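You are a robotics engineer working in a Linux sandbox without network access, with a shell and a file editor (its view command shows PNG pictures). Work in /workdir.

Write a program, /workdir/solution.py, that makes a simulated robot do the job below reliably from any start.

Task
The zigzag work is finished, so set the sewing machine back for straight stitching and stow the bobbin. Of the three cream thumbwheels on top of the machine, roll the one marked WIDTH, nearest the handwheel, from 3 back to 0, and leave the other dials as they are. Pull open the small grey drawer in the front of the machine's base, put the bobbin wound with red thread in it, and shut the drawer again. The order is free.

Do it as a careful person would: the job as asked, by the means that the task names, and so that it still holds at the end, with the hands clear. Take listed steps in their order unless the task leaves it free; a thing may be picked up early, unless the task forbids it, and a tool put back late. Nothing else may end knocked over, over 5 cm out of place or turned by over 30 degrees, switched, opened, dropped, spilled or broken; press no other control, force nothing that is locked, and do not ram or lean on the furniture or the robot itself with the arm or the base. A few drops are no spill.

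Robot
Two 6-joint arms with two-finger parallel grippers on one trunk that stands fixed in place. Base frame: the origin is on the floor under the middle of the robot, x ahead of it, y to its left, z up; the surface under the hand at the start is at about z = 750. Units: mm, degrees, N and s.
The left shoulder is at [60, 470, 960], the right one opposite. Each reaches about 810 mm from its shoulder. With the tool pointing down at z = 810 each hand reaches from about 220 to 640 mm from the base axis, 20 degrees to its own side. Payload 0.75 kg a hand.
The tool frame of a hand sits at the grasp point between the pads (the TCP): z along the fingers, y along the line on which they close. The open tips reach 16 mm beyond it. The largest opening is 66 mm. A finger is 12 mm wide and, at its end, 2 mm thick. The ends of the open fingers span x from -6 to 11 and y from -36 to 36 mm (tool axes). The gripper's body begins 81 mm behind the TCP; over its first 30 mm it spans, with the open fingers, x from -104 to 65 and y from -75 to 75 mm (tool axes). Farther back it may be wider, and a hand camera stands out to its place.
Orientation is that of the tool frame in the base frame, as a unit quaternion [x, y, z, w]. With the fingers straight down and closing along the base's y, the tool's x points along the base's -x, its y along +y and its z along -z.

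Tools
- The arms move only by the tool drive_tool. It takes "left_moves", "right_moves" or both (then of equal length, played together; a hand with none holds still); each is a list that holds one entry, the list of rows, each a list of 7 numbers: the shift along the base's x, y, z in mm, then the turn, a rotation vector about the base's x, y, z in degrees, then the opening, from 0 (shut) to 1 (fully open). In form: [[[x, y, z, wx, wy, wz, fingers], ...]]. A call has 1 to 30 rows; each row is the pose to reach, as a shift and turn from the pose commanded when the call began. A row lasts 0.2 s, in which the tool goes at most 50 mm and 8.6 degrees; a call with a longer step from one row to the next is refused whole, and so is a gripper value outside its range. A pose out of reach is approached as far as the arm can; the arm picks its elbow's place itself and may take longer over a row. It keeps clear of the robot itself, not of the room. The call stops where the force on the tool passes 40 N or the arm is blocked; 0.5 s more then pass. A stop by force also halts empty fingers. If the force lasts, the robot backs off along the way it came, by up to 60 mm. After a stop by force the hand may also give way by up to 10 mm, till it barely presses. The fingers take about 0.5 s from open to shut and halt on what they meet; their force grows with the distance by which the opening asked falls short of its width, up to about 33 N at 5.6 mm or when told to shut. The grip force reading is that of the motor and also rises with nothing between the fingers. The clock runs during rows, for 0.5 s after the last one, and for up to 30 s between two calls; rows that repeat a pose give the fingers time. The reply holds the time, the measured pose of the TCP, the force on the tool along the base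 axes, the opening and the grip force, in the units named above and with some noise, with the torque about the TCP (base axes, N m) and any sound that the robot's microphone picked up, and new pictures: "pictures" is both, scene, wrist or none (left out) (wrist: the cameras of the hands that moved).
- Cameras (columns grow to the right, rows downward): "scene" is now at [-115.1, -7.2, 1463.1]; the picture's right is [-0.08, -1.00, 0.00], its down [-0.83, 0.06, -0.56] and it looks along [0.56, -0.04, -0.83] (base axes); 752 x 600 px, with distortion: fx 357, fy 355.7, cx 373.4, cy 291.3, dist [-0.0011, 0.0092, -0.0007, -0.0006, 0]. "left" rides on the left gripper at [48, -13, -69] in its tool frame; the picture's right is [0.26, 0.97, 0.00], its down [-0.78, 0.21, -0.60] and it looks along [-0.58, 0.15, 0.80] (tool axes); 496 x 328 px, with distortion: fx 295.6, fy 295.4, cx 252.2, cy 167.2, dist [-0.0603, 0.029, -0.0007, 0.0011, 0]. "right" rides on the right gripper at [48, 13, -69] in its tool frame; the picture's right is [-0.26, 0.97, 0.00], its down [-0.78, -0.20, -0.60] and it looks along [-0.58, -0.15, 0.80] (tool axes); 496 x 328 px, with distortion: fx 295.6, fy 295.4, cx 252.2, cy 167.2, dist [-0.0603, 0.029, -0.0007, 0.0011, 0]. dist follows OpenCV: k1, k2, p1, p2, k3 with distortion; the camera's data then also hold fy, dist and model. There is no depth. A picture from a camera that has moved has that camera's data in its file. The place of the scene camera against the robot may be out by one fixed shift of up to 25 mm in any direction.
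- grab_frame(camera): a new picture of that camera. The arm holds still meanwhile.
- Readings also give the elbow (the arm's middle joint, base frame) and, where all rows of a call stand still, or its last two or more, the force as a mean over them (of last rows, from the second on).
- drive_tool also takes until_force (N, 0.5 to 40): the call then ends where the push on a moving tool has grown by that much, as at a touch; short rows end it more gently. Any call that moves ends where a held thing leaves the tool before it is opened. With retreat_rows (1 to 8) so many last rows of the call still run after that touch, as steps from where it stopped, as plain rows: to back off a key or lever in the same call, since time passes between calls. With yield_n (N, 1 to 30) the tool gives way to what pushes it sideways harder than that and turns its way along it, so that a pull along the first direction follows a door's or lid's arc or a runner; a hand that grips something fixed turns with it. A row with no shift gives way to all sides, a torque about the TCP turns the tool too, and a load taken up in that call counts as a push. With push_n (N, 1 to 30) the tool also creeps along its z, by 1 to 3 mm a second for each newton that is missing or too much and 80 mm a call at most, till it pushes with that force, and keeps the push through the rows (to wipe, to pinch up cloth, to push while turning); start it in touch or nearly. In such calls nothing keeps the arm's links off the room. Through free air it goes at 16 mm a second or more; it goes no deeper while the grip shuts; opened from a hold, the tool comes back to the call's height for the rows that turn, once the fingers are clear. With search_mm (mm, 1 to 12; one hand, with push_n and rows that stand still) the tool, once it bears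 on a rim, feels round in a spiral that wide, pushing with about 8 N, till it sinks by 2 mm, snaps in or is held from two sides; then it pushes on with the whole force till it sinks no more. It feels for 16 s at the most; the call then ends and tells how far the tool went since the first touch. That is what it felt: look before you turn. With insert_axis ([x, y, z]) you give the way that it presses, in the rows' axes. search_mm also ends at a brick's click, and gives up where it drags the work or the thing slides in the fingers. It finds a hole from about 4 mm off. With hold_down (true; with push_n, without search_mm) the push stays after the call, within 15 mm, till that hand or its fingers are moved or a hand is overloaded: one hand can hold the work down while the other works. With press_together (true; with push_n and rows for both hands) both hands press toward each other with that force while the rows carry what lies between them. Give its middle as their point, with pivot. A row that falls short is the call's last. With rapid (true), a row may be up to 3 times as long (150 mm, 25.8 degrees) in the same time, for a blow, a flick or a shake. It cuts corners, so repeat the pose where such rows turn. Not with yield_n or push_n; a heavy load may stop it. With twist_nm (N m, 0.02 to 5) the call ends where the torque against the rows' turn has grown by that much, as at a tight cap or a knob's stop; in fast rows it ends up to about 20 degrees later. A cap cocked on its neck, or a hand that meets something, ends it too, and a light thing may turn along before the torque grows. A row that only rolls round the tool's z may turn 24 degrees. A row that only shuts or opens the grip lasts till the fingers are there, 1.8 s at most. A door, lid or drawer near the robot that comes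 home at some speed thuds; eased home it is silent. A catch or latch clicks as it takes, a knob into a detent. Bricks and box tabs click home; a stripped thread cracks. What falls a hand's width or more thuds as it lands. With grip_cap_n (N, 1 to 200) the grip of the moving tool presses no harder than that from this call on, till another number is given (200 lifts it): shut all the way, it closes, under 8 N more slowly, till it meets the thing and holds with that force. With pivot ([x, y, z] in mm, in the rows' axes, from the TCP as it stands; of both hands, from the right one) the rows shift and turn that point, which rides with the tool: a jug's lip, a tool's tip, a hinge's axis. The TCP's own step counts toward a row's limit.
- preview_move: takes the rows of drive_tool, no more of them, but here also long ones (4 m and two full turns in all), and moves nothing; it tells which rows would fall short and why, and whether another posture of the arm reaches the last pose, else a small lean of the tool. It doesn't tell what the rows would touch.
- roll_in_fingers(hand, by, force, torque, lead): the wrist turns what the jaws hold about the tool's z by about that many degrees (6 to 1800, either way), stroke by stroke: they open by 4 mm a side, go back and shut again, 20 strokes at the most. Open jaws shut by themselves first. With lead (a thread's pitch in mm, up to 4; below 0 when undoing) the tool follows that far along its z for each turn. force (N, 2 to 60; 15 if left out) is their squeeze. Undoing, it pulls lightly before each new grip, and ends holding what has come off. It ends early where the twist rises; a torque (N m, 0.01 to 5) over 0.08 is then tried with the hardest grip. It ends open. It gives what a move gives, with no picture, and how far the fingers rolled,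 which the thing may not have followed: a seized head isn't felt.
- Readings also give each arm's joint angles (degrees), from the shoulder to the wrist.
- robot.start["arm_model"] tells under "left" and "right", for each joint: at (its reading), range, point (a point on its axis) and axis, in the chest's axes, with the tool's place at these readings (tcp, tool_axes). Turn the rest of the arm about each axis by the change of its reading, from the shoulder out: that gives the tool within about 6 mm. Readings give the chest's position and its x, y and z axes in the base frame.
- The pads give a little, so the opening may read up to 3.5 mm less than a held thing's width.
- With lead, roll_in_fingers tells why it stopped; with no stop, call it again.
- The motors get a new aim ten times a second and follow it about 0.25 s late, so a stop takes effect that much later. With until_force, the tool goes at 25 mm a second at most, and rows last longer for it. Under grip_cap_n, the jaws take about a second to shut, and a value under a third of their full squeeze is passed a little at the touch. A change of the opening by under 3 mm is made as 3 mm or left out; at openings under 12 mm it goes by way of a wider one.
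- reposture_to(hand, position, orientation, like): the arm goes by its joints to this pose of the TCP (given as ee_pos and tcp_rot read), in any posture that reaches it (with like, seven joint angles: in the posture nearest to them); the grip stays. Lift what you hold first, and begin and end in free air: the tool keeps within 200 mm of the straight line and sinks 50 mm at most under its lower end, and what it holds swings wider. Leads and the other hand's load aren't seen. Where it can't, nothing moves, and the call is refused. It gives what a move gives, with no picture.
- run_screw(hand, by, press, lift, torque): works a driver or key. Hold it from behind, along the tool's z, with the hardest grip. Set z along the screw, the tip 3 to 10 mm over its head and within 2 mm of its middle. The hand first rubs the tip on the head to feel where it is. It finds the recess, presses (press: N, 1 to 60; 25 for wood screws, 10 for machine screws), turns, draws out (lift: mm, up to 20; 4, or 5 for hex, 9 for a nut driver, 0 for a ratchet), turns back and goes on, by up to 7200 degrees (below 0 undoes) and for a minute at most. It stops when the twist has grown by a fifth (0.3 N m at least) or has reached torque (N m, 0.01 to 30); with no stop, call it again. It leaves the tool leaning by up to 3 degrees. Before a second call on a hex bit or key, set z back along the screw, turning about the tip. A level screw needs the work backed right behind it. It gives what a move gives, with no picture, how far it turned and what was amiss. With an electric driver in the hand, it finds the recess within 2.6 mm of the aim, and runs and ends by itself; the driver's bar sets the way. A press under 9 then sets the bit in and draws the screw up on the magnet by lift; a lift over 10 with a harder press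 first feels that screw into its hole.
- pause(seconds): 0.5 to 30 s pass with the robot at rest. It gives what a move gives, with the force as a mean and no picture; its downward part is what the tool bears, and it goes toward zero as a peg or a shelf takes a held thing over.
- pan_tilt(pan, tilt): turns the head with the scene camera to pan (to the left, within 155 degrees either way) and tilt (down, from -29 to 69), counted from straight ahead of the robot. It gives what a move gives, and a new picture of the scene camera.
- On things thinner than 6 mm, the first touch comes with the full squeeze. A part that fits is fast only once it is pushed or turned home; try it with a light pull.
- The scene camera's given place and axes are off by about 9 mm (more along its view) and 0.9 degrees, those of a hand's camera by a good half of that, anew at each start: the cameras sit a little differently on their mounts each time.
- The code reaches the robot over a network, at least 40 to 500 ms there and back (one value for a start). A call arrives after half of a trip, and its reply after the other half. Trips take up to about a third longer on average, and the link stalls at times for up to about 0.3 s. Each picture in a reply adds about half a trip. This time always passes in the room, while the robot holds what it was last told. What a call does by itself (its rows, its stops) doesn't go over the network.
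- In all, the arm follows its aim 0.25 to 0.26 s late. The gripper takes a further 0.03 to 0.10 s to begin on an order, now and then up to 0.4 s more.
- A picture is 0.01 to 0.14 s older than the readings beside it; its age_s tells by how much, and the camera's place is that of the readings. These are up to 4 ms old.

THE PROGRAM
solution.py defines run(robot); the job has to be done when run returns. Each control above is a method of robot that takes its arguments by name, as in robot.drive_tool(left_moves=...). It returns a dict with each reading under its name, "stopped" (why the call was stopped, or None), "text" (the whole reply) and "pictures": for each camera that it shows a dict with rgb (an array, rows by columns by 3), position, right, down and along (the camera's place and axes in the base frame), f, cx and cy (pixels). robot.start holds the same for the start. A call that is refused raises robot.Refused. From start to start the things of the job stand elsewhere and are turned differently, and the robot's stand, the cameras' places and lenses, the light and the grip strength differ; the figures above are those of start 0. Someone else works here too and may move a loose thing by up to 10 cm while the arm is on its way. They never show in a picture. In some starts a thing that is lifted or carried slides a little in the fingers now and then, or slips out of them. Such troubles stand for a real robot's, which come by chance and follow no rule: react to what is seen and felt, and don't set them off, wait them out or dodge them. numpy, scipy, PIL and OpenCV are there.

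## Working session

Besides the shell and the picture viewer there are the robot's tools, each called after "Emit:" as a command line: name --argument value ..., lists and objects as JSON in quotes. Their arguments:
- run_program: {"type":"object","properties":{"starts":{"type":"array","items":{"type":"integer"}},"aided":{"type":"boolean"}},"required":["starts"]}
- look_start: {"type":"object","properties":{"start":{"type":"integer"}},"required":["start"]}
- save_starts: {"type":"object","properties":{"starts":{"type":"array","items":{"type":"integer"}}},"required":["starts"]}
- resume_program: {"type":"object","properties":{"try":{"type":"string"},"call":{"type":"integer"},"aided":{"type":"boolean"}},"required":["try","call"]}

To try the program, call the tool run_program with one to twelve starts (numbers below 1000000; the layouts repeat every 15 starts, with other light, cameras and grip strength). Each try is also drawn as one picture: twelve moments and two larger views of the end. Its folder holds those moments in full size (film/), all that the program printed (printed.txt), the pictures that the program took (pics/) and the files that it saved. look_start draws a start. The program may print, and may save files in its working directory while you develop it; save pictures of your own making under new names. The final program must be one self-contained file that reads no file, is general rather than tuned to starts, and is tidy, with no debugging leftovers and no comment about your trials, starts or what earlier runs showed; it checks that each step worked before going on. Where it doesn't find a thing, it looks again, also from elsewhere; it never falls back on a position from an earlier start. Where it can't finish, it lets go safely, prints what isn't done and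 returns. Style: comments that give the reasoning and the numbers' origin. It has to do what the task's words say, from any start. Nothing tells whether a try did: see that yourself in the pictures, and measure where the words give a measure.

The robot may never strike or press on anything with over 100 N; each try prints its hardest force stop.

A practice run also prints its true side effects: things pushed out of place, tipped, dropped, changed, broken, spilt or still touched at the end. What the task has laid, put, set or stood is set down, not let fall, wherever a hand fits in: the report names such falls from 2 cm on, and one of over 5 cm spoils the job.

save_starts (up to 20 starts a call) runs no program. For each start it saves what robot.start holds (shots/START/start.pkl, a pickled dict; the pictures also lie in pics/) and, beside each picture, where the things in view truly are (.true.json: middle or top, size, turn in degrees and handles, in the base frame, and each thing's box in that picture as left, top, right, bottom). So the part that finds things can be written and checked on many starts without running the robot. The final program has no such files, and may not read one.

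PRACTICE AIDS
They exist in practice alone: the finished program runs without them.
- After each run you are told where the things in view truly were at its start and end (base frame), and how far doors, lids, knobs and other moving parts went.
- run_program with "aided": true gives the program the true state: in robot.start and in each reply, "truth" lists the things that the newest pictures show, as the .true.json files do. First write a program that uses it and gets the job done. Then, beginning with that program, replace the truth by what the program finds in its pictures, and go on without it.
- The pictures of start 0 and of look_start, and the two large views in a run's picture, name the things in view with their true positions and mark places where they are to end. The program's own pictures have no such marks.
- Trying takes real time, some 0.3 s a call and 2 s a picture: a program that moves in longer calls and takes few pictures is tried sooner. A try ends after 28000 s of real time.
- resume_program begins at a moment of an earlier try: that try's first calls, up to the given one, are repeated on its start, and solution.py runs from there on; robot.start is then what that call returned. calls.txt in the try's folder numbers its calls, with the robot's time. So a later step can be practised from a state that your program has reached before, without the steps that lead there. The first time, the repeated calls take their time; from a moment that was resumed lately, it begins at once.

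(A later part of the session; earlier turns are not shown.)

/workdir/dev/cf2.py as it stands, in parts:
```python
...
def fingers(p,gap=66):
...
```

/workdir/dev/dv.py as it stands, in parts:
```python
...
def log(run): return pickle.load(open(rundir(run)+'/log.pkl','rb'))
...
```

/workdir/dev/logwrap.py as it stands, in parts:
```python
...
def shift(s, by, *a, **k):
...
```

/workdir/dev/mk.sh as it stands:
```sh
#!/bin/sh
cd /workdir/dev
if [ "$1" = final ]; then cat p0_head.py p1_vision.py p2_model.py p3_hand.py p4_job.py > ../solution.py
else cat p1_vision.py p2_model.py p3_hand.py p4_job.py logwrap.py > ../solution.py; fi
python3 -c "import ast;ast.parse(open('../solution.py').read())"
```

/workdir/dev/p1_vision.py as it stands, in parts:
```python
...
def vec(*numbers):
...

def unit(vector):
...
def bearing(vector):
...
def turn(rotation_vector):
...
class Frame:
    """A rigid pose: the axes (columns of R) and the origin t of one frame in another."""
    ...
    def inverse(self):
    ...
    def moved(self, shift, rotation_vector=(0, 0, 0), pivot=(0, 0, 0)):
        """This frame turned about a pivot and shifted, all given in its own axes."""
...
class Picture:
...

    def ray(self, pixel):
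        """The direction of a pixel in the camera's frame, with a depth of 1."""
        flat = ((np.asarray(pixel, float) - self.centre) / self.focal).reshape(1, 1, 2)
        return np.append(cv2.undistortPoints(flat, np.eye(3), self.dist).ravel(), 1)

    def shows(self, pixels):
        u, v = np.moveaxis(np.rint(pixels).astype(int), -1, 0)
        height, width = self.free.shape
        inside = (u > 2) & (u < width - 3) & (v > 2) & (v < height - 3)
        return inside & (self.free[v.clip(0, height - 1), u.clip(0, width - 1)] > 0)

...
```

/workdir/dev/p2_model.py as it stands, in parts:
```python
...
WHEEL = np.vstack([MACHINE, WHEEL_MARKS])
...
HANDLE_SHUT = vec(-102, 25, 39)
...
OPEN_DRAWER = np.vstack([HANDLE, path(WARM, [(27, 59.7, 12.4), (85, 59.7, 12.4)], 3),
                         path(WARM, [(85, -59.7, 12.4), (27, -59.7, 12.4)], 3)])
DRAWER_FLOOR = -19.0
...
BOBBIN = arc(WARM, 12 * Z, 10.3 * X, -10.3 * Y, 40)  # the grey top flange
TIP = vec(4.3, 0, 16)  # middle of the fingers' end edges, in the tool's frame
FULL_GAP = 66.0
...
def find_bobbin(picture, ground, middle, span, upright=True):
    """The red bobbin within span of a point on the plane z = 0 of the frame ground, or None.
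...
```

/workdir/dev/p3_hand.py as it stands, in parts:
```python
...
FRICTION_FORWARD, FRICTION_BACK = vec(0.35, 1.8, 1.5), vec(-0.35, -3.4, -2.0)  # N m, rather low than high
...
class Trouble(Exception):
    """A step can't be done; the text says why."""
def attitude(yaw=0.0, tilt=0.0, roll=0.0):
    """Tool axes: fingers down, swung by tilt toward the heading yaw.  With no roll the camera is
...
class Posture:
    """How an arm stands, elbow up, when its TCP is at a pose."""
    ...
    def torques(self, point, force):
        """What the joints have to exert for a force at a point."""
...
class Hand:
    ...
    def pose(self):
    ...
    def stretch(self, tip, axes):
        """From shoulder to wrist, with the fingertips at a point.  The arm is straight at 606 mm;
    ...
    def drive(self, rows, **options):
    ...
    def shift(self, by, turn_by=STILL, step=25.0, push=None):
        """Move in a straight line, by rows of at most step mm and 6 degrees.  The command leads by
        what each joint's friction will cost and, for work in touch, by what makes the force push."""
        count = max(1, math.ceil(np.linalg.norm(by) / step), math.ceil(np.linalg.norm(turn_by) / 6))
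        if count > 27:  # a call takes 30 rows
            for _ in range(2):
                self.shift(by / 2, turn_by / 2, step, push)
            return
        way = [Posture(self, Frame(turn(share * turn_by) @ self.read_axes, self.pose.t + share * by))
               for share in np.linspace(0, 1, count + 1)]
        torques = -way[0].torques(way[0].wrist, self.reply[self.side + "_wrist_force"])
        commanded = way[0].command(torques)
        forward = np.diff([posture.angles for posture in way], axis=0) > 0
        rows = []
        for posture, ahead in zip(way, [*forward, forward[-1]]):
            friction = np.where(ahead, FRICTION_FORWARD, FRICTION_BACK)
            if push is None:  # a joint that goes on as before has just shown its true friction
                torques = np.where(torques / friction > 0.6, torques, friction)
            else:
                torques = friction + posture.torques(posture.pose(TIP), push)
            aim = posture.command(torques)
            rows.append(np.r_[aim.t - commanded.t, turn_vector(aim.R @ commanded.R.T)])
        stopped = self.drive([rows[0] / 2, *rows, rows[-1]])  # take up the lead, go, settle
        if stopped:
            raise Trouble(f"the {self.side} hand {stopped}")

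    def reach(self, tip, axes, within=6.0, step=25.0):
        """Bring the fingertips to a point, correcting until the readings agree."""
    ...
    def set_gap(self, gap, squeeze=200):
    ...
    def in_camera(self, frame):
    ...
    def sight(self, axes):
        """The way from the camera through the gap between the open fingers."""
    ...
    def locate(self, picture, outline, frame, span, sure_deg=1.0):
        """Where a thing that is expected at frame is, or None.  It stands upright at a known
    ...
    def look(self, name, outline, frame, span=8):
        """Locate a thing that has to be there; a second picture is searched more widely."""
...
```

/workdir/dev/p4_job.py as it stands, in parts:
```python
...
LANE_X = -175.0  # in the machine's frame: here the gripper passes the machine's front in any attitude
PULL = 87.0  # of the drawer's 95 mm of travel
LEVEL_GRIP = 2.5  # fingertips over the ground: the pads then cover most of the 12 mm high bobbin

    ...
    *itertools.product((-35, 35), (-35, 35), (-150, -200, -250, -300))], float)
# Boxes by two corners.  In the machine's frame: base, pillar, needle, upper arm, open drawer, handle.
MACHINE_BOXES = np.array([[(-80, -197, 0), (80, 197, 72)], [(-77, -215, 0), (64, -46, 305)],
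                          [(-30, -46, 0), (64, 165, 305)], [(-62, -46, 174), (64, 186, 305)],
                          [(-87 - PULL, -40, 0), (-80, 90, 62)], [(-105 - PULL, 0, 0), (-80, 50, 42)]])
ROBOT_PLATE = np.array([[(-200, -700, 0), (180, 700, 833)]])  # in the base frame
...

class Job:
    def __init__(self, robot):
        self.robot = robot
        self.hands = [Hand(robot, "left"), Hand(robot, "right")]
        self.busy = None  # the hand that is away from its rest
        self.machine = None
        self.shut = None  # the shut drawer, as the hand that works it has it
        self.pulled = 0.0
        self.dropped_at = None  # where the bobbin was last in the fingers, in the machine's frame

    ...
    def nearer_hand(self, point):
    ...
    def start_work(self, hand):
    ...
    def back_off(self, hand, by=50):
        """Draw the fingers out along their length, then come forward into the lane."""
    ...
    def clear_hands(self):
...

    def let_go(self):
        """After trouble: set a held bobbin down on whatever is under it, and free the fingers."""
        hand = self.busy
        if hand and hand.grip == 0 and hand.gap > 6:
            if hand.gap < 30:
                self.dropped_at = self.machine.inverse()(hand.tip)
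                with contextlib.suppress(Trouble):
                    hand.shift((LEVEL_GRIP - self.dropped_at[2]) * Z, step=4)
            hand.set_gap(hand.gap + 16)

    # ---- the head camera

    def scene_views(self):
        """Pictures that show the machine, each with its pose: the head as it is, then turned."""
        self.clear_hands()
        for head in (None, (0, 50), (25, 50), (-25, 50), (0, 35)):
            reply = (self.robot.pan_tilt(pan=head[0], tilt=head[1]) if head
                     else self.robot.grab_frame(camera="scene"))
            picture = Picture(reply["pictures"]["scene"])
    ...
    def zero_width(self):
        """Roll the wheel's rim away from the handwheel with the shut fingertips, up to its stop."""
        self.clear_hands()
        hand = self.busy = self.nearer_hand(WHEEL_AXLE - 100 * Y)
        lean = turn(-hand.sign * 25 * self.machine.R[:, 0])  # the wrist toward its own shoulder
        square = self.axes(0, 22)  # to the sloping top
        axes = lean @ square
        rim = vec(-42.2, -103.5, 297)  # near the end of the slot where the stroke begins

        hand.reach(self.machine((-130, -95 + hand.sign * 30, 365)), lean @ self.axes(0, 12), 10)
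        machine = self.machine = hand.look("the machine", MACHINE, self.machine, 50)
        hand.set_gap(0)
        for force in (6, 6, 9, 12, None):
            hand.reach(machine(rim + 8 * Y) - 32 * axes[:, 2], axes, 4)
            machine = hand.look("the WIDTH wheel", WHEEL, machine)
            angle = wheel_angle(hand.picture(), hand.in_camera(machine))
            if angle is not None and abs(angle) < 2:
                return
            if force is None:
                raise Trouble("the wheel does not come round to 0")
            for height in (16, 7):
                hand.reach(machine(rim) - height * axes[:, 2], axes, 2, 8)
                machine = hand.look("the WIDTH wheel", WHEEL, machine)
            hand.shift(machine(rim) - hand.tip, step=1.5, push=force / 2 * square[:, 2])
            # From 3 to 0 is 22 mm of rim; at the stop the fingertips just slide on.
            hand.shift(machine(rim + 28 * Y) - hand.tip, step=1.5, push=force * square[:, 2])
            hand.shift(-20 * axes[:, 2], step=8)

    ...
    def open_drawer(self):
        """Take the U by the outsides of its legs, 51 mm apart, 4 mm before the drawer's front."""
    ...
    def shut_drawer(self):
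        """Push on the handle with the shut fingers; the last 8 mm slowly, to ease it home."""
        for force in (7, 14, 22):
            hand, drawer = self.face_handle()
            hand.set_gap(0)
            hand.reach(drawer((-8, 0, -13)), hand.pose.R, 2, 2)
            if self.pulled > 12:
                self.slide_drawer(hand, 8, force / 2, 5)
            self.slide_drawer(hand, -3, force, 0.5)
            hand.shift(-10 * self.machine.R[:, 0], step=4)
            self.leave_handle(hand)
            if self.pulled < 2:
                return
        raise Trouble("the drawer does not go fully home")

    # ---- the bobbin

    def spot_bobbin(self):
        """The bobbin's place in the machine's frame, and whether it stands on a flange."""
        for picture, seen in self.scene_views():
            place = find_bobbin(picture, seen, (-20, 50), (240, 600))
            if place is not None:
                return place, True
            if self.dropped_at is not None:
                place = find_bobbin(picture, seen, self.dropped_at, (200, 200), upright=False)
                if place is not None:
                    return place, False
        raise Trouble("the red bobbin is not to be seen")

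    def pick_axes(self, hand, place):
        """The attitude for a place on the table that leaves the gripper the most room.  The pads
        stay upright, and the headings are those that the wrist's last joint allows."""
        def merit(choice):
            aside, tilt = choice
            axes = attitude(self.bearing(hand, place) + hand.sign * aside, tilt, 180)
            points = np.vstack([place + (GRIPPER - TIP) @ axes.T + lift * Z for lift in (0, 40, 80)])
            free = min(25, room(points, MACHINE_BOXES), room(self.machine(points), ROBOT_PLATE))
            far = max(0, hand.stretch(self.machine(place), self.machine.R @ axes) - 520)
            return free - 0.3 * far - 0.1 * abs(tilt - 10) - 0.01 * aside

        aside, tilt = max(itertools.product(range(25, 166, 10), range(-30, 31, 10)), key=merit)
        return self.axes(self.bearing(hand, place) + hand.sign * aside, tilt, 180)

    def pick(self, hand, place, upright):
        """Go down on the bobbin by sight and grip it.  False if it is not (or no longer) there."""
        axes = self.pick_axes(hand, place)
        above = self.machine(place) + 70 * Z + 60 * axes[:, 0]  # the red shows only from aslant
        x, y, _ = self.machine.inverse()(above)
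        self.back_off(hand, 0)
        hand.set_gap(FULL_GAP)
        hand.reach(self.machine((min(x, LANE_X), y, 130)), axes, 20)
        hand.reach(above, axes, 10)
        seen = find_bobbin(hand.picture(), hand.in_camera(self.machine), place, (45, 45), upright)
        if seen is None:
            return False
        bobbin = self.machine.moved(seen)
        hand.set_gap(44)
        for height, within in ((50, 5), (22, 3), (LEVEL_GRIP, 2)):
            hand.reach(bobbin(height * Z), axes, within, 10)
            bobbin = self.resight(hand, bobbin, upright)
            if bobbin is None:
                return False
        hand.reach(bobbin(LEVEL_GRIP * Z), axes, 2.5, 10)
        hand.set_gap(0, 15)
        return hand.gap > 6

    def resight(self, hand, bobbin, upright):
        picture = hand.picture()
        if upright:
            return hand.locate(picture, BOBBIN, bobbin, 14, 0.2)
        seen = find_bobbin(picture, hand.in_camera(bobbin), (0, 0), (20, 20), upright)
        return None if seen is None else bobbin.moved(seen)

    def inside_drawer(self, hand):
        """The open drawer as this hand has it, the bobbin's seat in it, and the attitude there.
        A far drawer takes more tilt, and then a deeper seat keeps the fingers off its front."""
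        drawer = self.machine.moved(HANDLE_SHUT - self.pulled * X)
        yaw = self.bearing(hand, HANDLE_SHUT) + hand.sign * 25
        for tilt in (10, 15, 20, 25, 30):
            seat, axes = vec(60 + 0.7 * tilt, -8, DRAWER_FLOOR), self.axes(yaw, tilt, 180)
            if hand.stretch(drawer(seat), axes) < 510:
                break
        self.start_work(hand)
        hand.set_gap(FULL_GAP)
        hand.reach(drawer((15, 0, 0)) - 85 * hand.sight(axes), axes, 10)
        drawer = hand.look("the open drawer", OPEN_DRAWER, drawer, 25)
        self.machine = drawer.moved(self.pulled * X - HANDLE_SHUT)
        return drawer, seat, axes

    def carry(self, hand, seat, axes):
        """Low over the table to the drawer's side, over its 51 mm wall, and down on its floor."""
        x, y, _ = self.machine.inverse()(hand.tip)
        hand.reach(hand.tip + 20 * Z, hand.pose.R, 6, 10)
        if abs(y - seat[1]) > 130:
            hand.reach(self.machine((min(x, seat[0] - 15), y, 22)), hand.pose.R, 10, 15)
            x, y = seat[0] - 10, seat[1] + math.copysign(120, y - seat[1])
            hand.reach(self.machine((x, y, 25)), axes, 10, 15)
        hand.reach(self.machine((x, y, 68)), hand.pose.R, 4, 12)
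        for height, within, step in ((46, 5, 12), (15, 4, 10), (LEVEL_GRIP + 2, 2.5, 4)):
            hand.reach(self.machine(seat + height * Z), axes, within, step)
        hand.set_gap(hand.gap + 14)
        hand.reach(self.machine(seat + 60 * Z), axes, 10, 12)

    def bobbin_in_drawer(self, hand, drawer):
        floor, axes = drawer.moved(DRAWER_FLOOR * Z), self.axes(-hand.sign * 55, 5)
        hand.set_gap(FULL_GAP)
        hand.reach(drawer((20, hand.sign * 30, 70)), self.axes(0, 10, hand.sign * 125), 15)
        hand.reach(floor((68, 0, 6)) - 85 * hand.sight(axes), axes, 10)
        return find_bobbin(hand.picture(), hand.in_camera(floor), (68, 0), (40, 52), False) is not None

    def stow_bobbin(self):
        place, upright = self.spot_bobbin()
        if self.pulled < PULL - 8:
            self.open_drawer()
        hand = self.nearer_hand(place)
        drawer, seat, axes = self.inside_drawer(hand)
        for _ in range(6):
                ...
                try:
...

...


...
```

View /workdir/v/a.png

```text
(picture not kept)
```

```bash
cd /workdir/dev; cat > g2.py <<'EOF'
exec(open('p1_vision.py').read()); exec(open('p2_model.py').read()); exec(open('p3_hand.py').read())
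def room(points, boxes):
    outside = np.maximum(boxes[:, :1] - points, points - boxes[:, 1:])
    return (np.linalg.norm(outside.clip(0), axis=2) + outside.max(axis=2).clip(None, 0)).min()
def gripper(g):
    P=[]
    for s in (-1,1):
        for x0,x1 in ((-0.6,-26),(9.3,26)):
            P+=list(np.linspace((x0,s*(g/2+1.5),16),(x1,s*(g/2+27),-42),14))
    P+=[*itertools.product((-24,24),(-77,-40,0,40,77),(-76,-98)),*itertools.product((65,),(-25,25),(-60,-80)),*itertools.product((-108,),(-30,30),(-98,-140)),
        *itertools.product((-35,35),(-35,35),(-150,-200,-250,-300))]
    return np.array(P,float)
pull=90
h=HANDLE_SHUT-pull*X
B=np.array([[(-80, -197, 0), (80, 197, 72)], [(-77, -215, 0), (64, -46, 305)],[(-30, -46, 0), (64, 165, 305)], [(-62, -46, 174), (64, 186, 305)],
  [h+(17,-65,-39),h+(20,65,23)],[h+(20,-60,-39),h+(25,60,12.4)],[h+(20,56,-39),h+(140,60,12.4)],[h+(20,-60,-39),h+(140,-56,12.4)],[h+(31,26,-39),h+(51,46,-7)]])
G=gripper(32)-TIP
for org in ((450,0),(500,0),(500,-100),(450,50)):
    sh=vec(60-org[0],470-org[1],210)
    res=[]
    for sx in range(60,91,5):
      for sy in range(-25,21,5):
        seat=h+(sx,sy,-19+4)
        b=bearing(seat-sh)
        for tilt in (0,5,10,15,20,25,30):
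          for aside in (15,25,35,45,55,65,75):
            for mode in (0,1):
              A=attitude(b+aside,tilt,180) if mode==0 else attitude(b,tilt,180-aside)
              st=np.linalg.norm(seat-A@(TIP+200*Z)-sh)
              res.append((room(seat+G@A.T,B),st,sx,sy,tilt,aside,mode,bearing(A[:,0])))
    res=np.array(res)
    print(org,'bearing',round(b))
    for mode in (0,1):
      for lim in (500,510,520,530,540,550,560,570):
        r=res[(res[:,1]<lim)&(res[:,6]==mode)]
        if len(r): print('  ',lim,np.round(r[r[:,0].argmax()],1))
EOF
python3 g2.py
```

```text
(450, 0) bearing -56
   500 [ 18.1 495.8  85.    0.   15.   55.    0.   -2.5]
   510 [ 18.3 500.   85.   -5.   15.   55.    0.   -2.8]
   520 [ 18.3 500.   85.   -5.   15.   55.    0.   -2.8]
   530 [ 18.3 500.   85.   -5.   15.   55.    0.   -2.8]
   540 [ 18.3 500.   85.   -5.   15.   55.    0.   -2.8]
   550 [ 18.3 500.   85.   -5.   15.   55.    0.   -2.8]
   560 [ 18.3 500.   85.   -5.   15.   55.    0.   -2.8]
   570 [ 18.3 500.   85.   -5.   15.   55.    0.   -2.8]
   500 [ 15.9 495.7  75.  -15.   10.   55.    1.   -3.9]
   510 [ 15.9 495.7  75.  -15.   10.   55.    1.   -3.9]
   520 [ 16.5 510.2  75.  -10.    5.   55.    1.   -3.9]
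   530 [ 16.5 510.2  75.  -10.    5.   55.    1.   -3.9]
   540 [ 16.5 510.2  75.  -10.    5.   55.    1.   -3.9]
   550 [ 16.5 510.2  75.  -10.    5.   55.    1.   -3.9]
   560 [ 16.5 510.2  75.  -10.    5.   55.    1.   -3.9]
   570 [ 16.5 510.2  75.  -10.    5.   55.    1.   -3.9]
(500, 0) bearing -52
   500 [ 12.7 496.2  90.    0.   25.   45.    0.   -7.8]
   510 [ 15.  507.   90.    0.   20.   45.    0.   -7.8]
   520 [ 16.6 518.3  90.    0.   20.   55.    0.    2.2]
   530 [ 16.6 518.3  90.    0.   20.   55.    0.    2.2]
   540 [ 16.6 518.3  90.    0.   20.   55.    0.    2.2]
   550 [ 16.7 544.7  80.   -5.    5.   55.    0.    1.1]
   560 [ 16.7 544.7  80.   -5.    5.   55.    0.    1.1]
   570 [ 16.7 544.7  80.   -5.    5.   55.    0.    1.1]
   500 [ 15.  496.   85.  -20.   20.   55.    1.    2.3]
   510 [ 15.1 502.   85.   -5.   15.   55.    1.    2.4]
   520 [ 15.4 518.2  75.  -10.   10.   45.    1.   -9.2]
   530 [ 16.  521.6  80.  -10.   10.   55.    1.    1.2]
   540 [ 16.  521.6  80.  -10.   10.   55.    1.    1.2]
   550 [ 16.  521.6  80.  -10.   10.   55.    1.    1.2]
   560 [ 16.  521.6  80.  -10.   10.   55.    1.    1.2]
   570 [ 16.  521.6  80.  -10.   10.   55.    1.    1.2]
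(500, -100) bearing -57
   510 [-5.000e-01  5.041e+02  6.500e+01  2.000e+01  3.000e+01  1.500e+01
  0.000e+00 -4.420e+01]
   520 [-3.000e-01  5.173e+02  9.000e+01  2.000e+01  3.000e+01  1.500e+01
  0.000e+00 -4.220e+01]
   530 [-3.000e-01  5.173e+02  9.000e+01  2.000e+01  3.000e+01  1.500e+01
  0.000e+00 -4.220e+01]
   540 [ 3.000e-01  5.384e+02  9.000e+01 -5.000e+00  3.000e+01  1.500e+01
  0.000e+00 -4.340e+01]
   550 [  1.7 547.4  85.    0.   25.   15.    0.  -43.6]
   560 [  3.4 556.6  90.    0.   25.   25.    0.  -33.2]
   570 [  6.4 567.8  90.    0.   30.   45.    0.  -13.2]
   500 [ -1.2 498.1  60.   20.   30.   45.    1.  -10.5]
   510 [-4.000e-01  5.088e+02  6.500e+01  1.000e+01  3.000e+01  3.500e+01
  1.000e+00 -2.070e+01]
   520 [ -0.  515.9  80.   10.   30.   15.    1.  -41.3]
   530 [  0.7 529.5  70.  -10.   30.   55.    1.   -1.4]
   540 [  5.9 538.9  80.  -15.   30.   55.    1.   -0.9]
   550 [ 11.2 547.   80.  -25.   30.   45.    1.  -11. ]
   560 [ 11.2 547.   80.  -25.   30.   45.    1.  -11. ]
   570 [ 13.1 566.7  85.  -25.   25.   55.    1.   -2.1]
(450, 50) bearing -52
   500 [ 1.730e+01  4.751e+02  8.000e+01 -5.000e+00  5.000e+00  5.500e+01
  0.000e+00 -2.000e-01]
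   510 [ 1.730e+01  4.751e+02  8.000e+01 -5.000e+00  5.000e+00  5.500e+01
  0.000e+00 -2.000e-01]
   520 [ 1.730e+01  4.751e+02  8.000e+01 -5.000e+00  5.000e+00  5.500e+01
  0.000e+00 -2.000e-01]
   530 [ 1.730e+01  4.751e+02  8.000e+01 -5.000e+00  5.000e+00  5.500e+01
  0.000e+00 -2.000e-01]
   540 [ 1.730e+01  4.751e+02  8.000e+01 -5.000e+00  5.000e+00  5.500e+01
  0.000e+00 -2.000e-01]
   550 [ 1.730e+01  4.751e+02  8.000e+01 -5.000e+00  5.000e+00  5.500e+01
  0.000e+00 -2.000e-01]
   560 [ 1.730e+01  4.751e+02  8.000e+01 -5.000e+00  5.000e+00  5.500e+01
  0.000e+00 -2.000e-01]
   570 [ 1.730e+01  4.751e+02  8.000e+01 -5.000e+00  5.000e+00  5.500e+01
  0.000e+00 -2.000e-01]
   500 [ 1.620e+01  4.521e+02  8.000e+01 -1.000e+01  1.000e+01  5.500e+01
  1.000e+00 -1.000e-01]
   510 [ 1.620e+01  4.521e+02  8.000e+01 -1.000e+01  1.000e+01  5.500e+01
  1.000e+00 -1.000e-01]
   520 [ 1.620e+01  4.521e+02  8.000e+01 -1.000e+01  1.000e+01  5.500e+01
  1.000e+00 -1.000e-01]
   530 [ 1.620e+01  4.521e+02  8.000e+01 -1.000e+01  1.000e+01  5.500e+01
  1.000e+00 -1.000e-01]
   540 [ 1.620e+01  4.521e+02  8.000e+01 -1.000e+01  1.000e+01  5.500e+01
  1.000e+00 -1.000e-01]
   550 [ 1.620e+01  4.521e+02  8.000e+01 -1.000e+01  1.000e+01  5.500e+01
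  1.000e+00 -1.000e-01]
   560 [ 1.620e+01  4.521e+02  8.000e+01 -1.000e+01  1.000e+01  5.500e+01
  1.000e+00 -1.000e-01]
   570 [ 1.620e+01  4.521e+02  8.000e+01 -1.000e+01  1.000e+01  5.500e+01
  1.000e+00 -1.000e-01]
```

```bash
cd /workdir/dev; cat > g3.py <<'EOF'
import pickle,glob,sys
exec(open('p1_vision.py').read()); exec(open('p2_model.py').read()); exec(open('p3_hand.py').read())
class H: pass
for f in sorted(glob.glob('../runs/01[12]_*/log.pkl')):
    L=pickle.load(open(f,'rb')); st=L[0][2]
    for side in ('left','right'):
        h=H(); m=st['arm_model'][side]; J=np.array([*m['point'][1::2],m['tcp']]); h.shoulder=J[0]+st['chest position']; h.links=np.linalg.norm(np.diff(J,axis=0),axis=1)
        prev=None; R=[]
        for n,kw,r in L:
            if side+'_ee_pos' not in r: continue
            p=Posture(h,Frame(Rotation.from_quat(r[side+'_tcp_rot']).as_matrix(),r[side+'_ee_pos']))
            t=-p.torques(p.wrist,r[side+'_wrist_force'])
            if prev is not None and not r.get('stopped'):
                d=p.angles-prev.angles
                R.append(np.where(abs(d)>2,t/np.where(d>0,FRICTION_FORWARD,FRICTION_BACK),np.nan))
            prev=p
        R=np.array(R)
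        if np.isfinite(R).sum()>10: print(f[8:20],side,' | '.join(str(np.round(np.nanpercentile(R[:,k],[20,50,80,95]),2)) for k in range(3)))
EOF
python3 g3.py; cat sh.py; cat nt.sh
```

```text
011_start1/l left [0.09 0.76 2.38 4.66] | [0.91 1.2  1.4  1.51] | [0.92 1.15 1.29 2.52]
011_start1/l right [-0.13  0.54  1.43  1.97] | [0.74 0.95 1.27 1.37] | [0.19 0.71 0.91 1.08]
011_start14/ right [0.42 0.68 0.93 1.06] | [0.75 0.98 1.09 1.21] | [-0.33  0.24  0.64  0.81]
011_start2/l left [0.52 0.92 1.41 3.66] | [0.7  1.11 1.3  1.52] | [0.77 1.09 1.23 2.3 ]
011_start2/l right [0.8  1.08 1.59 2.03] | [0.85 1.03 1.35 1.55] | [0.14 0.74 1.05 1.26]
011_start3/l left [0.08 1.01 2.21 3.32] | [0.76 1.05 1.23 1.37] | [0.94 1.14 1.31 2.29]
011_start3/l right [0.7  0.86 1.04 1.08] | [0.95 1.15 2.56 2.83] | [0.54 0.98 1.18 1.35]
011_start5/l right [0.92 1.24 1.28 1.3 ] | [1.01 1.11 1.25 1.37] | [-0.47  0.44  0.72  0.97]
011_start8/l left [0.35 0.6  1.09 1.81] | [0.87 1.11 1.25 1.31] | [-0.65  0.82  1.27  1.29]
011_start8/l right [0.4  1.04 1.96 5.21] | [0.36 1.18 1.33 1.46] | [0.88 1.11 1.3  2.69]
012_start5/l left [0.36 0.87 1.44 4.61] | [0.82 1.16 1.32 1.43] | [0.8  1.22 1.36 1.44]
012_start5/l right [0.46 0.86 1.01 1.36] | [0.73 1.14 1.25 1.59] | [0.76 0.78 1.31 1.39]
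012_start8/l left [-0.16  0.69  0.98  1.91] | [0.96 1.23 1.44 1.51] | [0.72 0.96 1.15 1.66]
012_start8/l right [0.66 0.92 1.26 3.48] | [0.9  1.13 1.36 1.51] | [0.82 1.14 1.43 1.48]
from dv import *
exec(open('p2_model.py').read())
run=sys.argv[1]; lo,hi=int(sys.argv[2]),int(sys.argv[3]); ims=[];lab=[]
OL={len(o):o for o in (MACHINE,WHEEL,HANDLE,OPEN_DRAWER,BOBBIN)}
for s in shots(run):
    if not lo<=s['i']<=hi: continue
    if s['kind']=='find' and s['arg'] in OL: im=draw(s['pic'],OL[s['arg']],s['out'],1)
    else:
        im=(255*(s['pic'].rgb[...,::-1]/255)**.7).astype(np.uint8).copy()
        if s['kind']=='bobbin' and s['out'] is not None: cv2.circle(im,tuple(s['pic'].project(s['pose'](s['out']+6*Z)).astype(int).tolist()),28,(255,0,255),1)
    if s['cam']=='scene': im=im[100:428,100:596].copy()
    ims.append(im); lab.append('%d %s %s'%(s['i'],s['kind'],s['out'] if s['kind']!='find' else ''))
mont(ims,'../v/a.png',int(sys.argv[4]) if len(sys.argv)>4 else 3,float(sys.argv[5]) if len(sys.argv)>5 else 1,lab)
#!/bin/sh
d=$(ls -d /workdir/runs/$1 /workdir/runs/$1_* 2>/dev/null | head -1)
sed 's/array(\(\[[^]]*\]\))/\1/g; s/  */ /g' $d/notes.txt
```

```bash
cd /workdir/dev; mkdir -p old/v2; cp p*.py logwrap.py old/v2/; python3 - <<'EOF'
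import re
s=open('p3_hand.py').read()
s=s.replace("""            if push is None:  # a joint that goes on as before has just shown its true friction
                torques = np.where(torques / friction > 0.6, torques, friction)
""","""            if push is None:  # a joint that goes on as before has just shown its true friction
                torques = friction * np.where(torques / friction > 0.6, np.minimum(torques / friction, 1.6), 1)
""")
open('p3_hand.py','w').write(s)

s=open('p1_vision.py').read()
a=s.index("    def ray(self, pixel):"); b=s.index("    def shows(self, pixels):")
s=s[:a]+s[b:]
open('p1_vision.py','w').write(s)

s=open('p4_job.py').read()
a=s.index("LEVEL_GRIP = "); b=s.index("# Boxes by two corners.")
s=s[:a]+'''LEVEL_GRIP = 4.0  # fingertips over the ground: clear of it, with the pads on 8 of the bobbin's 12 mm

# Points on the gripper in the tool's frame: fingertips, the fingers' widest part, their rail,
# the camera, the bracket opposite, the wrist.
GRIPPER = np.array([
    *itertools.product((0, 9), (-23, 23), (16,)), *itertools.product((-26, 26), (-49, 49), (-42,)),
    *itertools.product((-24, 24), (-77, 77), (-76, -98)), *itertools.product((65,), (-25, 25), (-60, -82)),
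    *itertools.product((-108,), (-30, 30), (-98, -140)),
    *itertools.product((-35, 35), (-35, 35), (-150, -200, -250, -300))], float)
'''+s[b:]
s=s.replace("        self.dropped_at = None  # where the bobbin was last in the fingers, in the machine's frame",
            "        self.parted_at = None  # where the bobbin was last in the fingers, in the machine's frame")
a=s.index("    def let_go(self):"); b=s.index("    # ---- the head camera")
s=s[:a]+'''    def let_go(self):
        """After trouble: set a held bobbin down on whatever is under it, and free the fingers."""
        hand = self.busy
        if hand and hand.grip == 0 and hand.gap > 6:
            if hand.gap < 30:
                hand.drive(np.zeros((25, 6)), push_n=1)
                self.parted_at = self.machine.inverse()(hand.tip)
            hand.set_gap(hand.gap + 16)

'''+s[b:]
s=s.replace('''            for height in (16, 7):
                hand.reach(machine(rim) - height * axes[:, 2], axes, 2, 8)
                machine = hand.look("the WIDTH wheel", WHEEL, machine)
''','''            hand.reach(machine(rim) - 16 * axes[:, 2], axes, 3, 8)
            machine = hand.look("the WIDTH wheel", WHEEL, machine)
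            hand.reach(machine(rim) - 7 * axes[:, 2], axes, 2, 8)
''')
s=s.replace("hand.shift(-10 * self.machine.R[:, 0], step=4)","hand.shift(-14 * self.machine.R[:, 0], step=4)")
a=s.index("    # ---- the bobbin")
s=s[:a]+'''    # ---- the bobbin

    def table_views(self):
        """Pictures of the table with the machine's pose in them: the head's, then a hand's closer ones."""
        yield from self.scene_views()
        for y in (450, 250, 50, -150):
            hand = self.nearer_hand(y * Y)
            if self.busy is not hand:
                self.clear_hands()
                self.busy = hand
            hand.reach(self.machine((-200, y, 170)), self.axes(), 20)
            yield hand.picture(), hand.in_camera(self.machine)

    def spot_bobbin(self):
        """The bobbin's place in the machine's frame, and whether it stands on a flange.  One that
        has slipped from the fingers may lie on its side."""
        for picture, seen in self.table_views():
            place, upright = find_bobbin(picture, seen, (-20, 50), (220, 600)), True
            if place is None and self.parted_at is not None:
                place, upright = find_bobbin(picture, seen, (-60, self.parted_at[1]), (180, 200), False), False
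            if place is not None:
                self.clear_hands()
                return place, upright
        raise Trouble("the red bobbin is not to be seen")

    def pick_axes(self, hand, place):
        """The attitude for a place on the table that leaves the gripper the most room.  The pads
        stay upright, and the headings are those that the wrist's last joint allows."""
        def merit(choice):
            aside, tilt = choice
            axes = attitude(self.bearing(hand, place) + hand.sign * aside, tilt, 180)
            tips = [place, place + 40 * Z, place + 80 * Z, aslant_over(place, axes)]
            points = np.vstack([tip + (GRIPPER - TIP) @ axes.T for tip in tips])
            free = min(25, room(points, MACHINE_BOXES), room(self.machine(points), ROBOT_PLATE))
            far = max(0, hand.stretch(self.machine(tips[-1]), self.machine.R @ axes) - 530)
            return free - 0.3 * far - 0.1 * abs(tilt - 10) - 0.01 * aside

        aside, tilt = max(itertools.product(range(25, 166, 10), range(-30, 31, 10)), key=merit)
        return self.axes(self.bearing(hand, place) + hand.sign * aside, tilt, 180)

    def pick(self, hand, place, upright):
        """Go down on the bobbin by sight and grip it.  Each picture on the way shows whether it is
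        still there, as someone may move it."""
        axes = self.pick_axes(hand, place)
        above = aslant_over(self.machine(place), axes)
        x, y, _ = self.machine.inverse()(above)
        self.back_off(hand, 0)
        hand.reach(self.machine((min(x, LANE_X), y, 130)), axes, 20)
        hand.reach(above, axes, 10)
        seen = find_bobbin(hand.picture(), hand.in_camera(self.machine), place, (45, 45), upright)
        if seen is None:
            raise Trouble("the bobbin is no longer where it was seen")
        bobbin = self.machine.moved(seen)
        hand.set_gap(44)
        for height, within in ((50, 6), (24, 4), (9, 3)):
            hand.reach(bobbin(height * Z), axes, within, 10)
            bobbin = self.resight(hand, bobbin, upright)
        hand.reach(bobbin(LEVEL_GRIP * Z), axes, 2.5, 4)
        hand.set_gap(0, 15)
        if hand.gap < 6:
            raise Trouble("the fingers have missed the bobbin")

    def resight(self, hand, bobbin, upright):
        picture = hand.picture()
        if upright:
            found = hand.locate(picture, BOBBIN, bobbin, 14, 0.2)
        else:
            seen = find_bobbin(picture, hand.in_camera(bobbin), (0, 0), (20, 20), upright)
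            found = None if seen is None else bobbin.moved(seen)
        if found is None:
            raise Trouble("the bobbin is no longer under the fingers")
        return found

    def find_seat(self, hand):
        """Where this hand sets the bobbin down in the open drawer (the fingertips' place in the
        machine's frame), and in which attitude.  Closing across the drawer, the fingers have
        10 mm or more to its walls; for a far drawer the wrist leans toward its shoulder, and the
        seat moves away from the near wall and up by what the lower fingertip then dips."""
        drawer = self.machine.moved(HANDLE_SHUT - self.pulled * X)
        heading = self.bearing(hand, HANDLE_SHUT)
        for tilt in (10, 15, 20, 25, 30):
            seat = vec(80, -hand.sign * 0.8 * tilt, DRAWER_FLOOR + LEVEL_GRIP + 1 + 0.2 * tilt)
            axes = self.axes(heading, tilt, 180 + heading)
            if hand.stretch(drawer(seat), axes) < 525:
                break
        viewing = turn(-12 * self.machine.R[:, 1]) @ axes  # to see the handle past the drawer's front
        self.start_work(hand)
        hand.set_gap(FULL_GAP)
        hand.reach(drawer((5, 0, 0)) - 85 * hand.sight(viewing), viewing, 10)
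        drawer = hand.look("the open drawer", OPEN_DRAWER, drawer, 25)
        self.machine = drawer.moved(self.pulled * X - HANDLE_SHUT)
        return self.machine.inverse()(drawer(seat)), axes

    def carry(self, hand, seat, axes):
        """Low over the table to the drawer's side, over its 51 mm wall, and down on its floor."""
        x, y, _ = self.machine.inverse()(hand.tip)
        over = vec(seat[0] - 20, seat[1], 70)  # from here the camera passes the machine's front
        try:
            hand.reach(hand.tip + 18 * Z, hand.pose.R, 8, 10)
            if abs(y - seat[1]) > 130:
                hand.reach(self.machine((min(x, over[0]), y, 22)), hand.pose.R, 10, 15)
                x, y = over[0], seat[1] + math.copysign(125, y - seat[1])
                hand.reach(self.machine((x, y, 25)), axes, 10, 15)
            hand.reach(self.machine((x, y, over[2])), hand.pose.R, 5, 12)
            hand.reach(self.machine(over), axes, 6, 12)
            hand.reach(self.machine(seat + 12 * Z), axes, 3, 10)
            hand.shift(self.machine(seat) - hand.tip, step=3)
        finally:
            self.parted_at = self.machine.inverse()(hand.tip)
        hand.set_gap(hand.gap + 12)
        hand.shift(20 * Z, step=8)
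        hand.reach(self.machine(over), axes, 12, 12)

    def bobbin_in_drawer(self):
        """Look in from the front, 42 degrees off the plumb: steeper, the flange hides the red."""
        hand = self.nearer_hand(HANDLE_SHUT)
        self.start_work(hand)
        self.back_off(hand, 0)
        hand.set_gap(FULL_GAP)
        floor = self.shut.moved((-self.pulled, 0, DRAWER_FLOOR))
        hand.reach(floor((15, hand.sign * 35, 90)), self.axes(-hand.sign * 35, 15), 10)
        return find_bobbin(hand.picture(), hand.in_camera(floor), (68, 0), (40, 52), False) is not None

    def stow_bobbin(self):
        if self.parted_at is not None and self.bobbin_in_drawer():  # where it may have slipped
            return
        place, upright = self.spot_bobbin()
        if self.pulled < PULL - 8:
            self.open_drawer()
        hand = self.nearer_hand(place)
        seat, axes = self.find_seat(hand)
        self.pick(hand, place, upright)
        self.carry(hand, seat, axes)
        if not self.bobbin_in_drawer():
            raise Trouble("the bobbin does not show in the drawer")

    def attempt(self, step, undone, tries=3):
        """Try a step until it works, each time afresh from the hands' rest."""
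        for _ in range(tries):
            try:
                step()
                return True
            except (Trouble, self.robot.Refused) as trouble:
                reason = trouble
                with contextlib.suppress(Trouble, self.robot.Refused):
                    self.let_go()
                    self.clear_hands()
        print(f"Not done: {undone}: {reason}")
        return False


def run(robot):
    job = Job(robot)
    if job.attempt(job.find_machine, "nothing of the job"):
        job.attempt(job.zero_width, "WIDTH is not at 0")
        job.attempt(job.stow_bobbin, "the red bobbin is not in the drawer", 7)
        if job.shut:
            job.attempt(job.shut_drawer, "the drawer is not shut")
        job.attempt(job.clear_hands, "the hands are not back at rest")
'''
s=s.replace('''class Job:
''','''def aslant_over(place, axes):
    """Where the fingertips are when their camera sees a place from 35 degrees off the plumb."""
    camera = place + 145 * Z + 102 * unit(axes[:, 0] * (1, 1, 0))
    return camera + axes @ (TIP - (48, 0, -69))


class Job:
''')
open('p4_job.py','w').write(s)
EOF
cat > g4.py <<'EOF'
# clearance of the seat rule
src=open('g2.py').read(); exec(src[:src.index('for org in')])
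for org in ((450,0),(500,0),(500,-100),(450,50)):
    sh=vec(60-org[0],470-org[1],210); hd=bearing(HANDLE_SHUT-sh)
    for tilt in (10,15,20,25,30):
        seat=h+vec(80,-0.8*tilt,-19+5+0.2*tilt); A=attitude(hd,tilt,180+hd)
        st=np.linalg.norm(seat-A@(TIP+200*Z)-sh)
        if st<525: break
    over=vec(seat[0]-20,seat[1],70)
    print(org,tilt,round(st),np.round(A[:,0],2),np.round(A[:,2],2),[round(room(p+G@A.T,B),1) for p in (seat,seat-4*Z,seat+12*Z,seat+20*Z,(seat+12*Z+over)/2,over,over+60*Y,over+125*Y,over+125*Y-45*Z)])
EOF
python3 g4.py; ./mk.sh
```

```text
(450, 0) 10 493 [1.   0.01 0.09] [ 0.09 -0.15 -0.98] [np.float64(16.8), np.float64(15.1), np.float64(19.3), np.float64(21.0), np.float64(17.9), np.float64(18.8), np.float64(18.1), np.float64(18.8), np.float64(26.3)]
(500, 0) 10 520 [0.99 0.01 0.11] [ 0.11 -0.14 -0.98] [np.float64(17.4), np.float64(15.0), np.float64(19.8), np.float64(21.3), np.float64(18.1), np.float64(19.9), np.float64(18.2), np.float64(19.9), np.float64(25.6)]
(500, -100) 30 547 [0.96 0.06 0.26] [ 0.26 -0.42 -0.87] [np.float64(12.2), np.float64(9.0), np.float64(15.9), np.float64(16.9), np.float64(19.4), np.float64(23.1), np.float64(10.8), np.float64(35.0), np.float64(21.8)]
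(450, 50) 10 451 [0.99 0.01 0.1 ] [ 0.1  -0.14 -0.98] [np.float64(17.4), np.float64(15.0), np.float64(19.7), np.float64(21.2), np.float64(18.0), np.float64(19.6), np.float64(18.2), np.float64(19.6), np.float64(25.8)]
```

```bash
cd /workdir/dev; cat > g5.py <<'EOF'
import pickle
for f in ('p1_vision.py','p2_model.py','p3_hand.py','p4_job.py'): exec(open(f).read())
st=pickle.load(open('../shots/0/start.pkl','rb'))
class R: start=st
job=Job(R()); hand=job.hands[0]
for org in ((450,0),(500,0),(500,-100)):
    job.machine=Frame(t=(*org,750)); print(org)
    for x in (70,20,-50,-110,-170,-220):
        row=[]
        for y in (130,170,220,260,320,400,500):
            p=vec(x,y,0)
            if room((p+5*Z)[None],MACHINE_BOXES)<10: row.append('%22s'%'-'); continue
            A=job.pick_axes(hand,p); tilt=math.degrees(math.asin(A[2,0]))
            tips=[p,p+40*Z,p+80*Z,aslant_over(p,A)]
            pts=np.vstack([t+(GRIPPER-TIP)@A.T for t in tips])
            row.append('%4d/%3d r%3d p%3d s%3d'%(bearing(A[:,0]),round(tilt),room(pts,MACHINE_BOXES),room(job.machine(pts),ROBOT_PLATE),hand.stretch(job.machine(tips[-1]),A)))
        print('%4d'%x,' |'.join(row))
EOF
python3 g5.py
```

```text
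(450, 0)
  70                      - |                     - |  66/-30 r  9 p278 s532 |  70/-30 r 33 p274 s515 |   6/ 10 r 43 p206 s516 |  16/ 10 r117 p205 s497 |  28/ 10 r214 p211 s493
  20                      - |                     - |  93/-30 r -8 p208 s427 |  67/-30 r 25 p227 s472 |   4/ 10 r 44 p157 s469 |  15/ 10 r117 p156 s448 |  29/ 10 r214 p161 s443
 -50                      - |                     - | 108/-30 r  3 p123 s334 |  73/-30 r 26 p152 s393 |   1/ 10 r 48 p 89 s404 |  13/ 10 r118 p 86 s380 |  30/ 10 r214 p 92 s374
-110  104/-30 r -6 p 67 s338 |  48/ 30 r -2 p 20 s411 |  83/-30 r 18 p 86 s328 |  68/-10 r 26 p 85 s345 |  -3/ 10 r 53 p 29 s351 |  10/ 10 r130 p 28 s322 |  31/ 10 r216 p 34 s315
-170  107/  0 r 21 p 22 s359 |  91/  0 r 23 p 24 s335 |  46/  0 r 28 p 26 s339 |  -8/  0 r 35 p 31 s355 |  -9/  0 r 62 p 31 s322 |  97/ 10 r 91 p 25 s226 |  92/ 10 r183 p 25 s233
-220    1/  0 r 18 p 18 s411 |  -5/-10 r 31 p 25 s400 |   0/-10 r 42 p 29 s359 |  -5/-10 r 53 p 25 s337 |  -6/-10 r 96 p 24 s302 |   2/-10 r157 p 27 s266 |  35/-30 r265 p 24 s300
(500, 0)
  70                      - |                     - | 118/-30 r  0 p286 s476 |  92/-30 r 32 p309 s516 | 118/ 10 r 33 p292 s512 |  67/ 10 r 74 p301 s527 |  68/ 10 r171 p301 s528
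  20                      - |                     - |  86/-30 r -8 p264 s489 |  70/-30 r 26 p274 s515 |   6/ 10 r 43 p206 s516 |  16/ 10 r117 p205 s497 |  28/ 10 r214 p211 s493
 -50                      - |                     - | 102/-30 r  1 p179 s391 |  36/-30 r 25 p231 s514 |   3/ 10 r 46 p138 s450 |  14/ 10 r118 p136 s429 |  29/ 10 r214 p142 s424
-110  109/-30 r -6 p113 s370 | 122/-30 r  0 p105 s334 | 127/-30 r 20 p103 s303 |  82/  0 r 26 p130 s377 |   0/ 10 r 57 p 79 s395 |  13/ 10 r130 p 76 s370 |  30/ 10 r216 p 82 s364
-170  103/-10 r 26 p 67 s372 |  77/ 10 r 26 p 65 s390 |  42/ 10 r 26 p 34 s376 |  37/ 10 r 46 p 29 s356 |  35/ 10 r 78 p 28 s328 |  40/ 10 r137 p 32 s303 |  31/ 10 r231 p 25 s306
-220   47/  0 r 23 p 25 s399 | -28/  0 r 29 p 31 s426 | -23/  0 r 43 p 31 s388 | -18/  0 r 56 p 31 s359 |  -9/  0 r101 p 31 s322 |  97/ 10 r123 p 25 s226 |  92/ 10 r203 p 25 s233
(500, -100)
  70                      - |                     - | 120/-30 r  0 p286 s512 | 103/-30 r 27 p297 s520 | 118/  0 r 40 p293 s528 |  96/ 10 r 73 p311 s527 |  67/ 10 r172 p301 s527
  20                      - |                     - |  87/-30 r -7 p264 s521 |  81/-30 r 29 p267 s519 | 136/ 10 r 27 p239 s495 |   4/ 10 r123 p206 s522 |  16/ 10 r217 p205 s497
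 -50                      - |                     - | 103/-30 r  1 p178 s433 |  66/-30 r 25 p208 s486 |  -7/ 10 r 48 p137 s495 |   1/ 10 r126 p139 s458 |  14/ 10 r217 p136 s429
-110  111/-30 r -6 p111 s435 |  54/ 30 r -3 p 83 s520 |  88/-30 r 19 p134 s408 |  81/  0 r 26 p130 s429 | -12/ 10 r 43 p 76 s446 |  -2/ 10 r131 p 79 s404 |  13/ 10 r225 p 76 s370
-170  106/-10 r 26 p 66 s447 |  69/ 10 r 25 p 62 s468 |  42/ 10 r 27 p 35 s443 |  36/ 10 r 47 p 28 s418 |  32/ 10 r 78 p 25 s381 |  32/ 10 r143 p 26 s338 |  40/ 10 r228 p 32 s303
-220   51/  0 r 26 p 23 s476 | -36/  0 r 25 p 31 s510 | -32/  0 r 47 p 31 s467 | -29/  0 r 58 p 31 s434 | -23/  0 r 88 p 31 s388 | -12/  0 r156 p 31 s334 |  97/ 10 r201 p 25 s226
```

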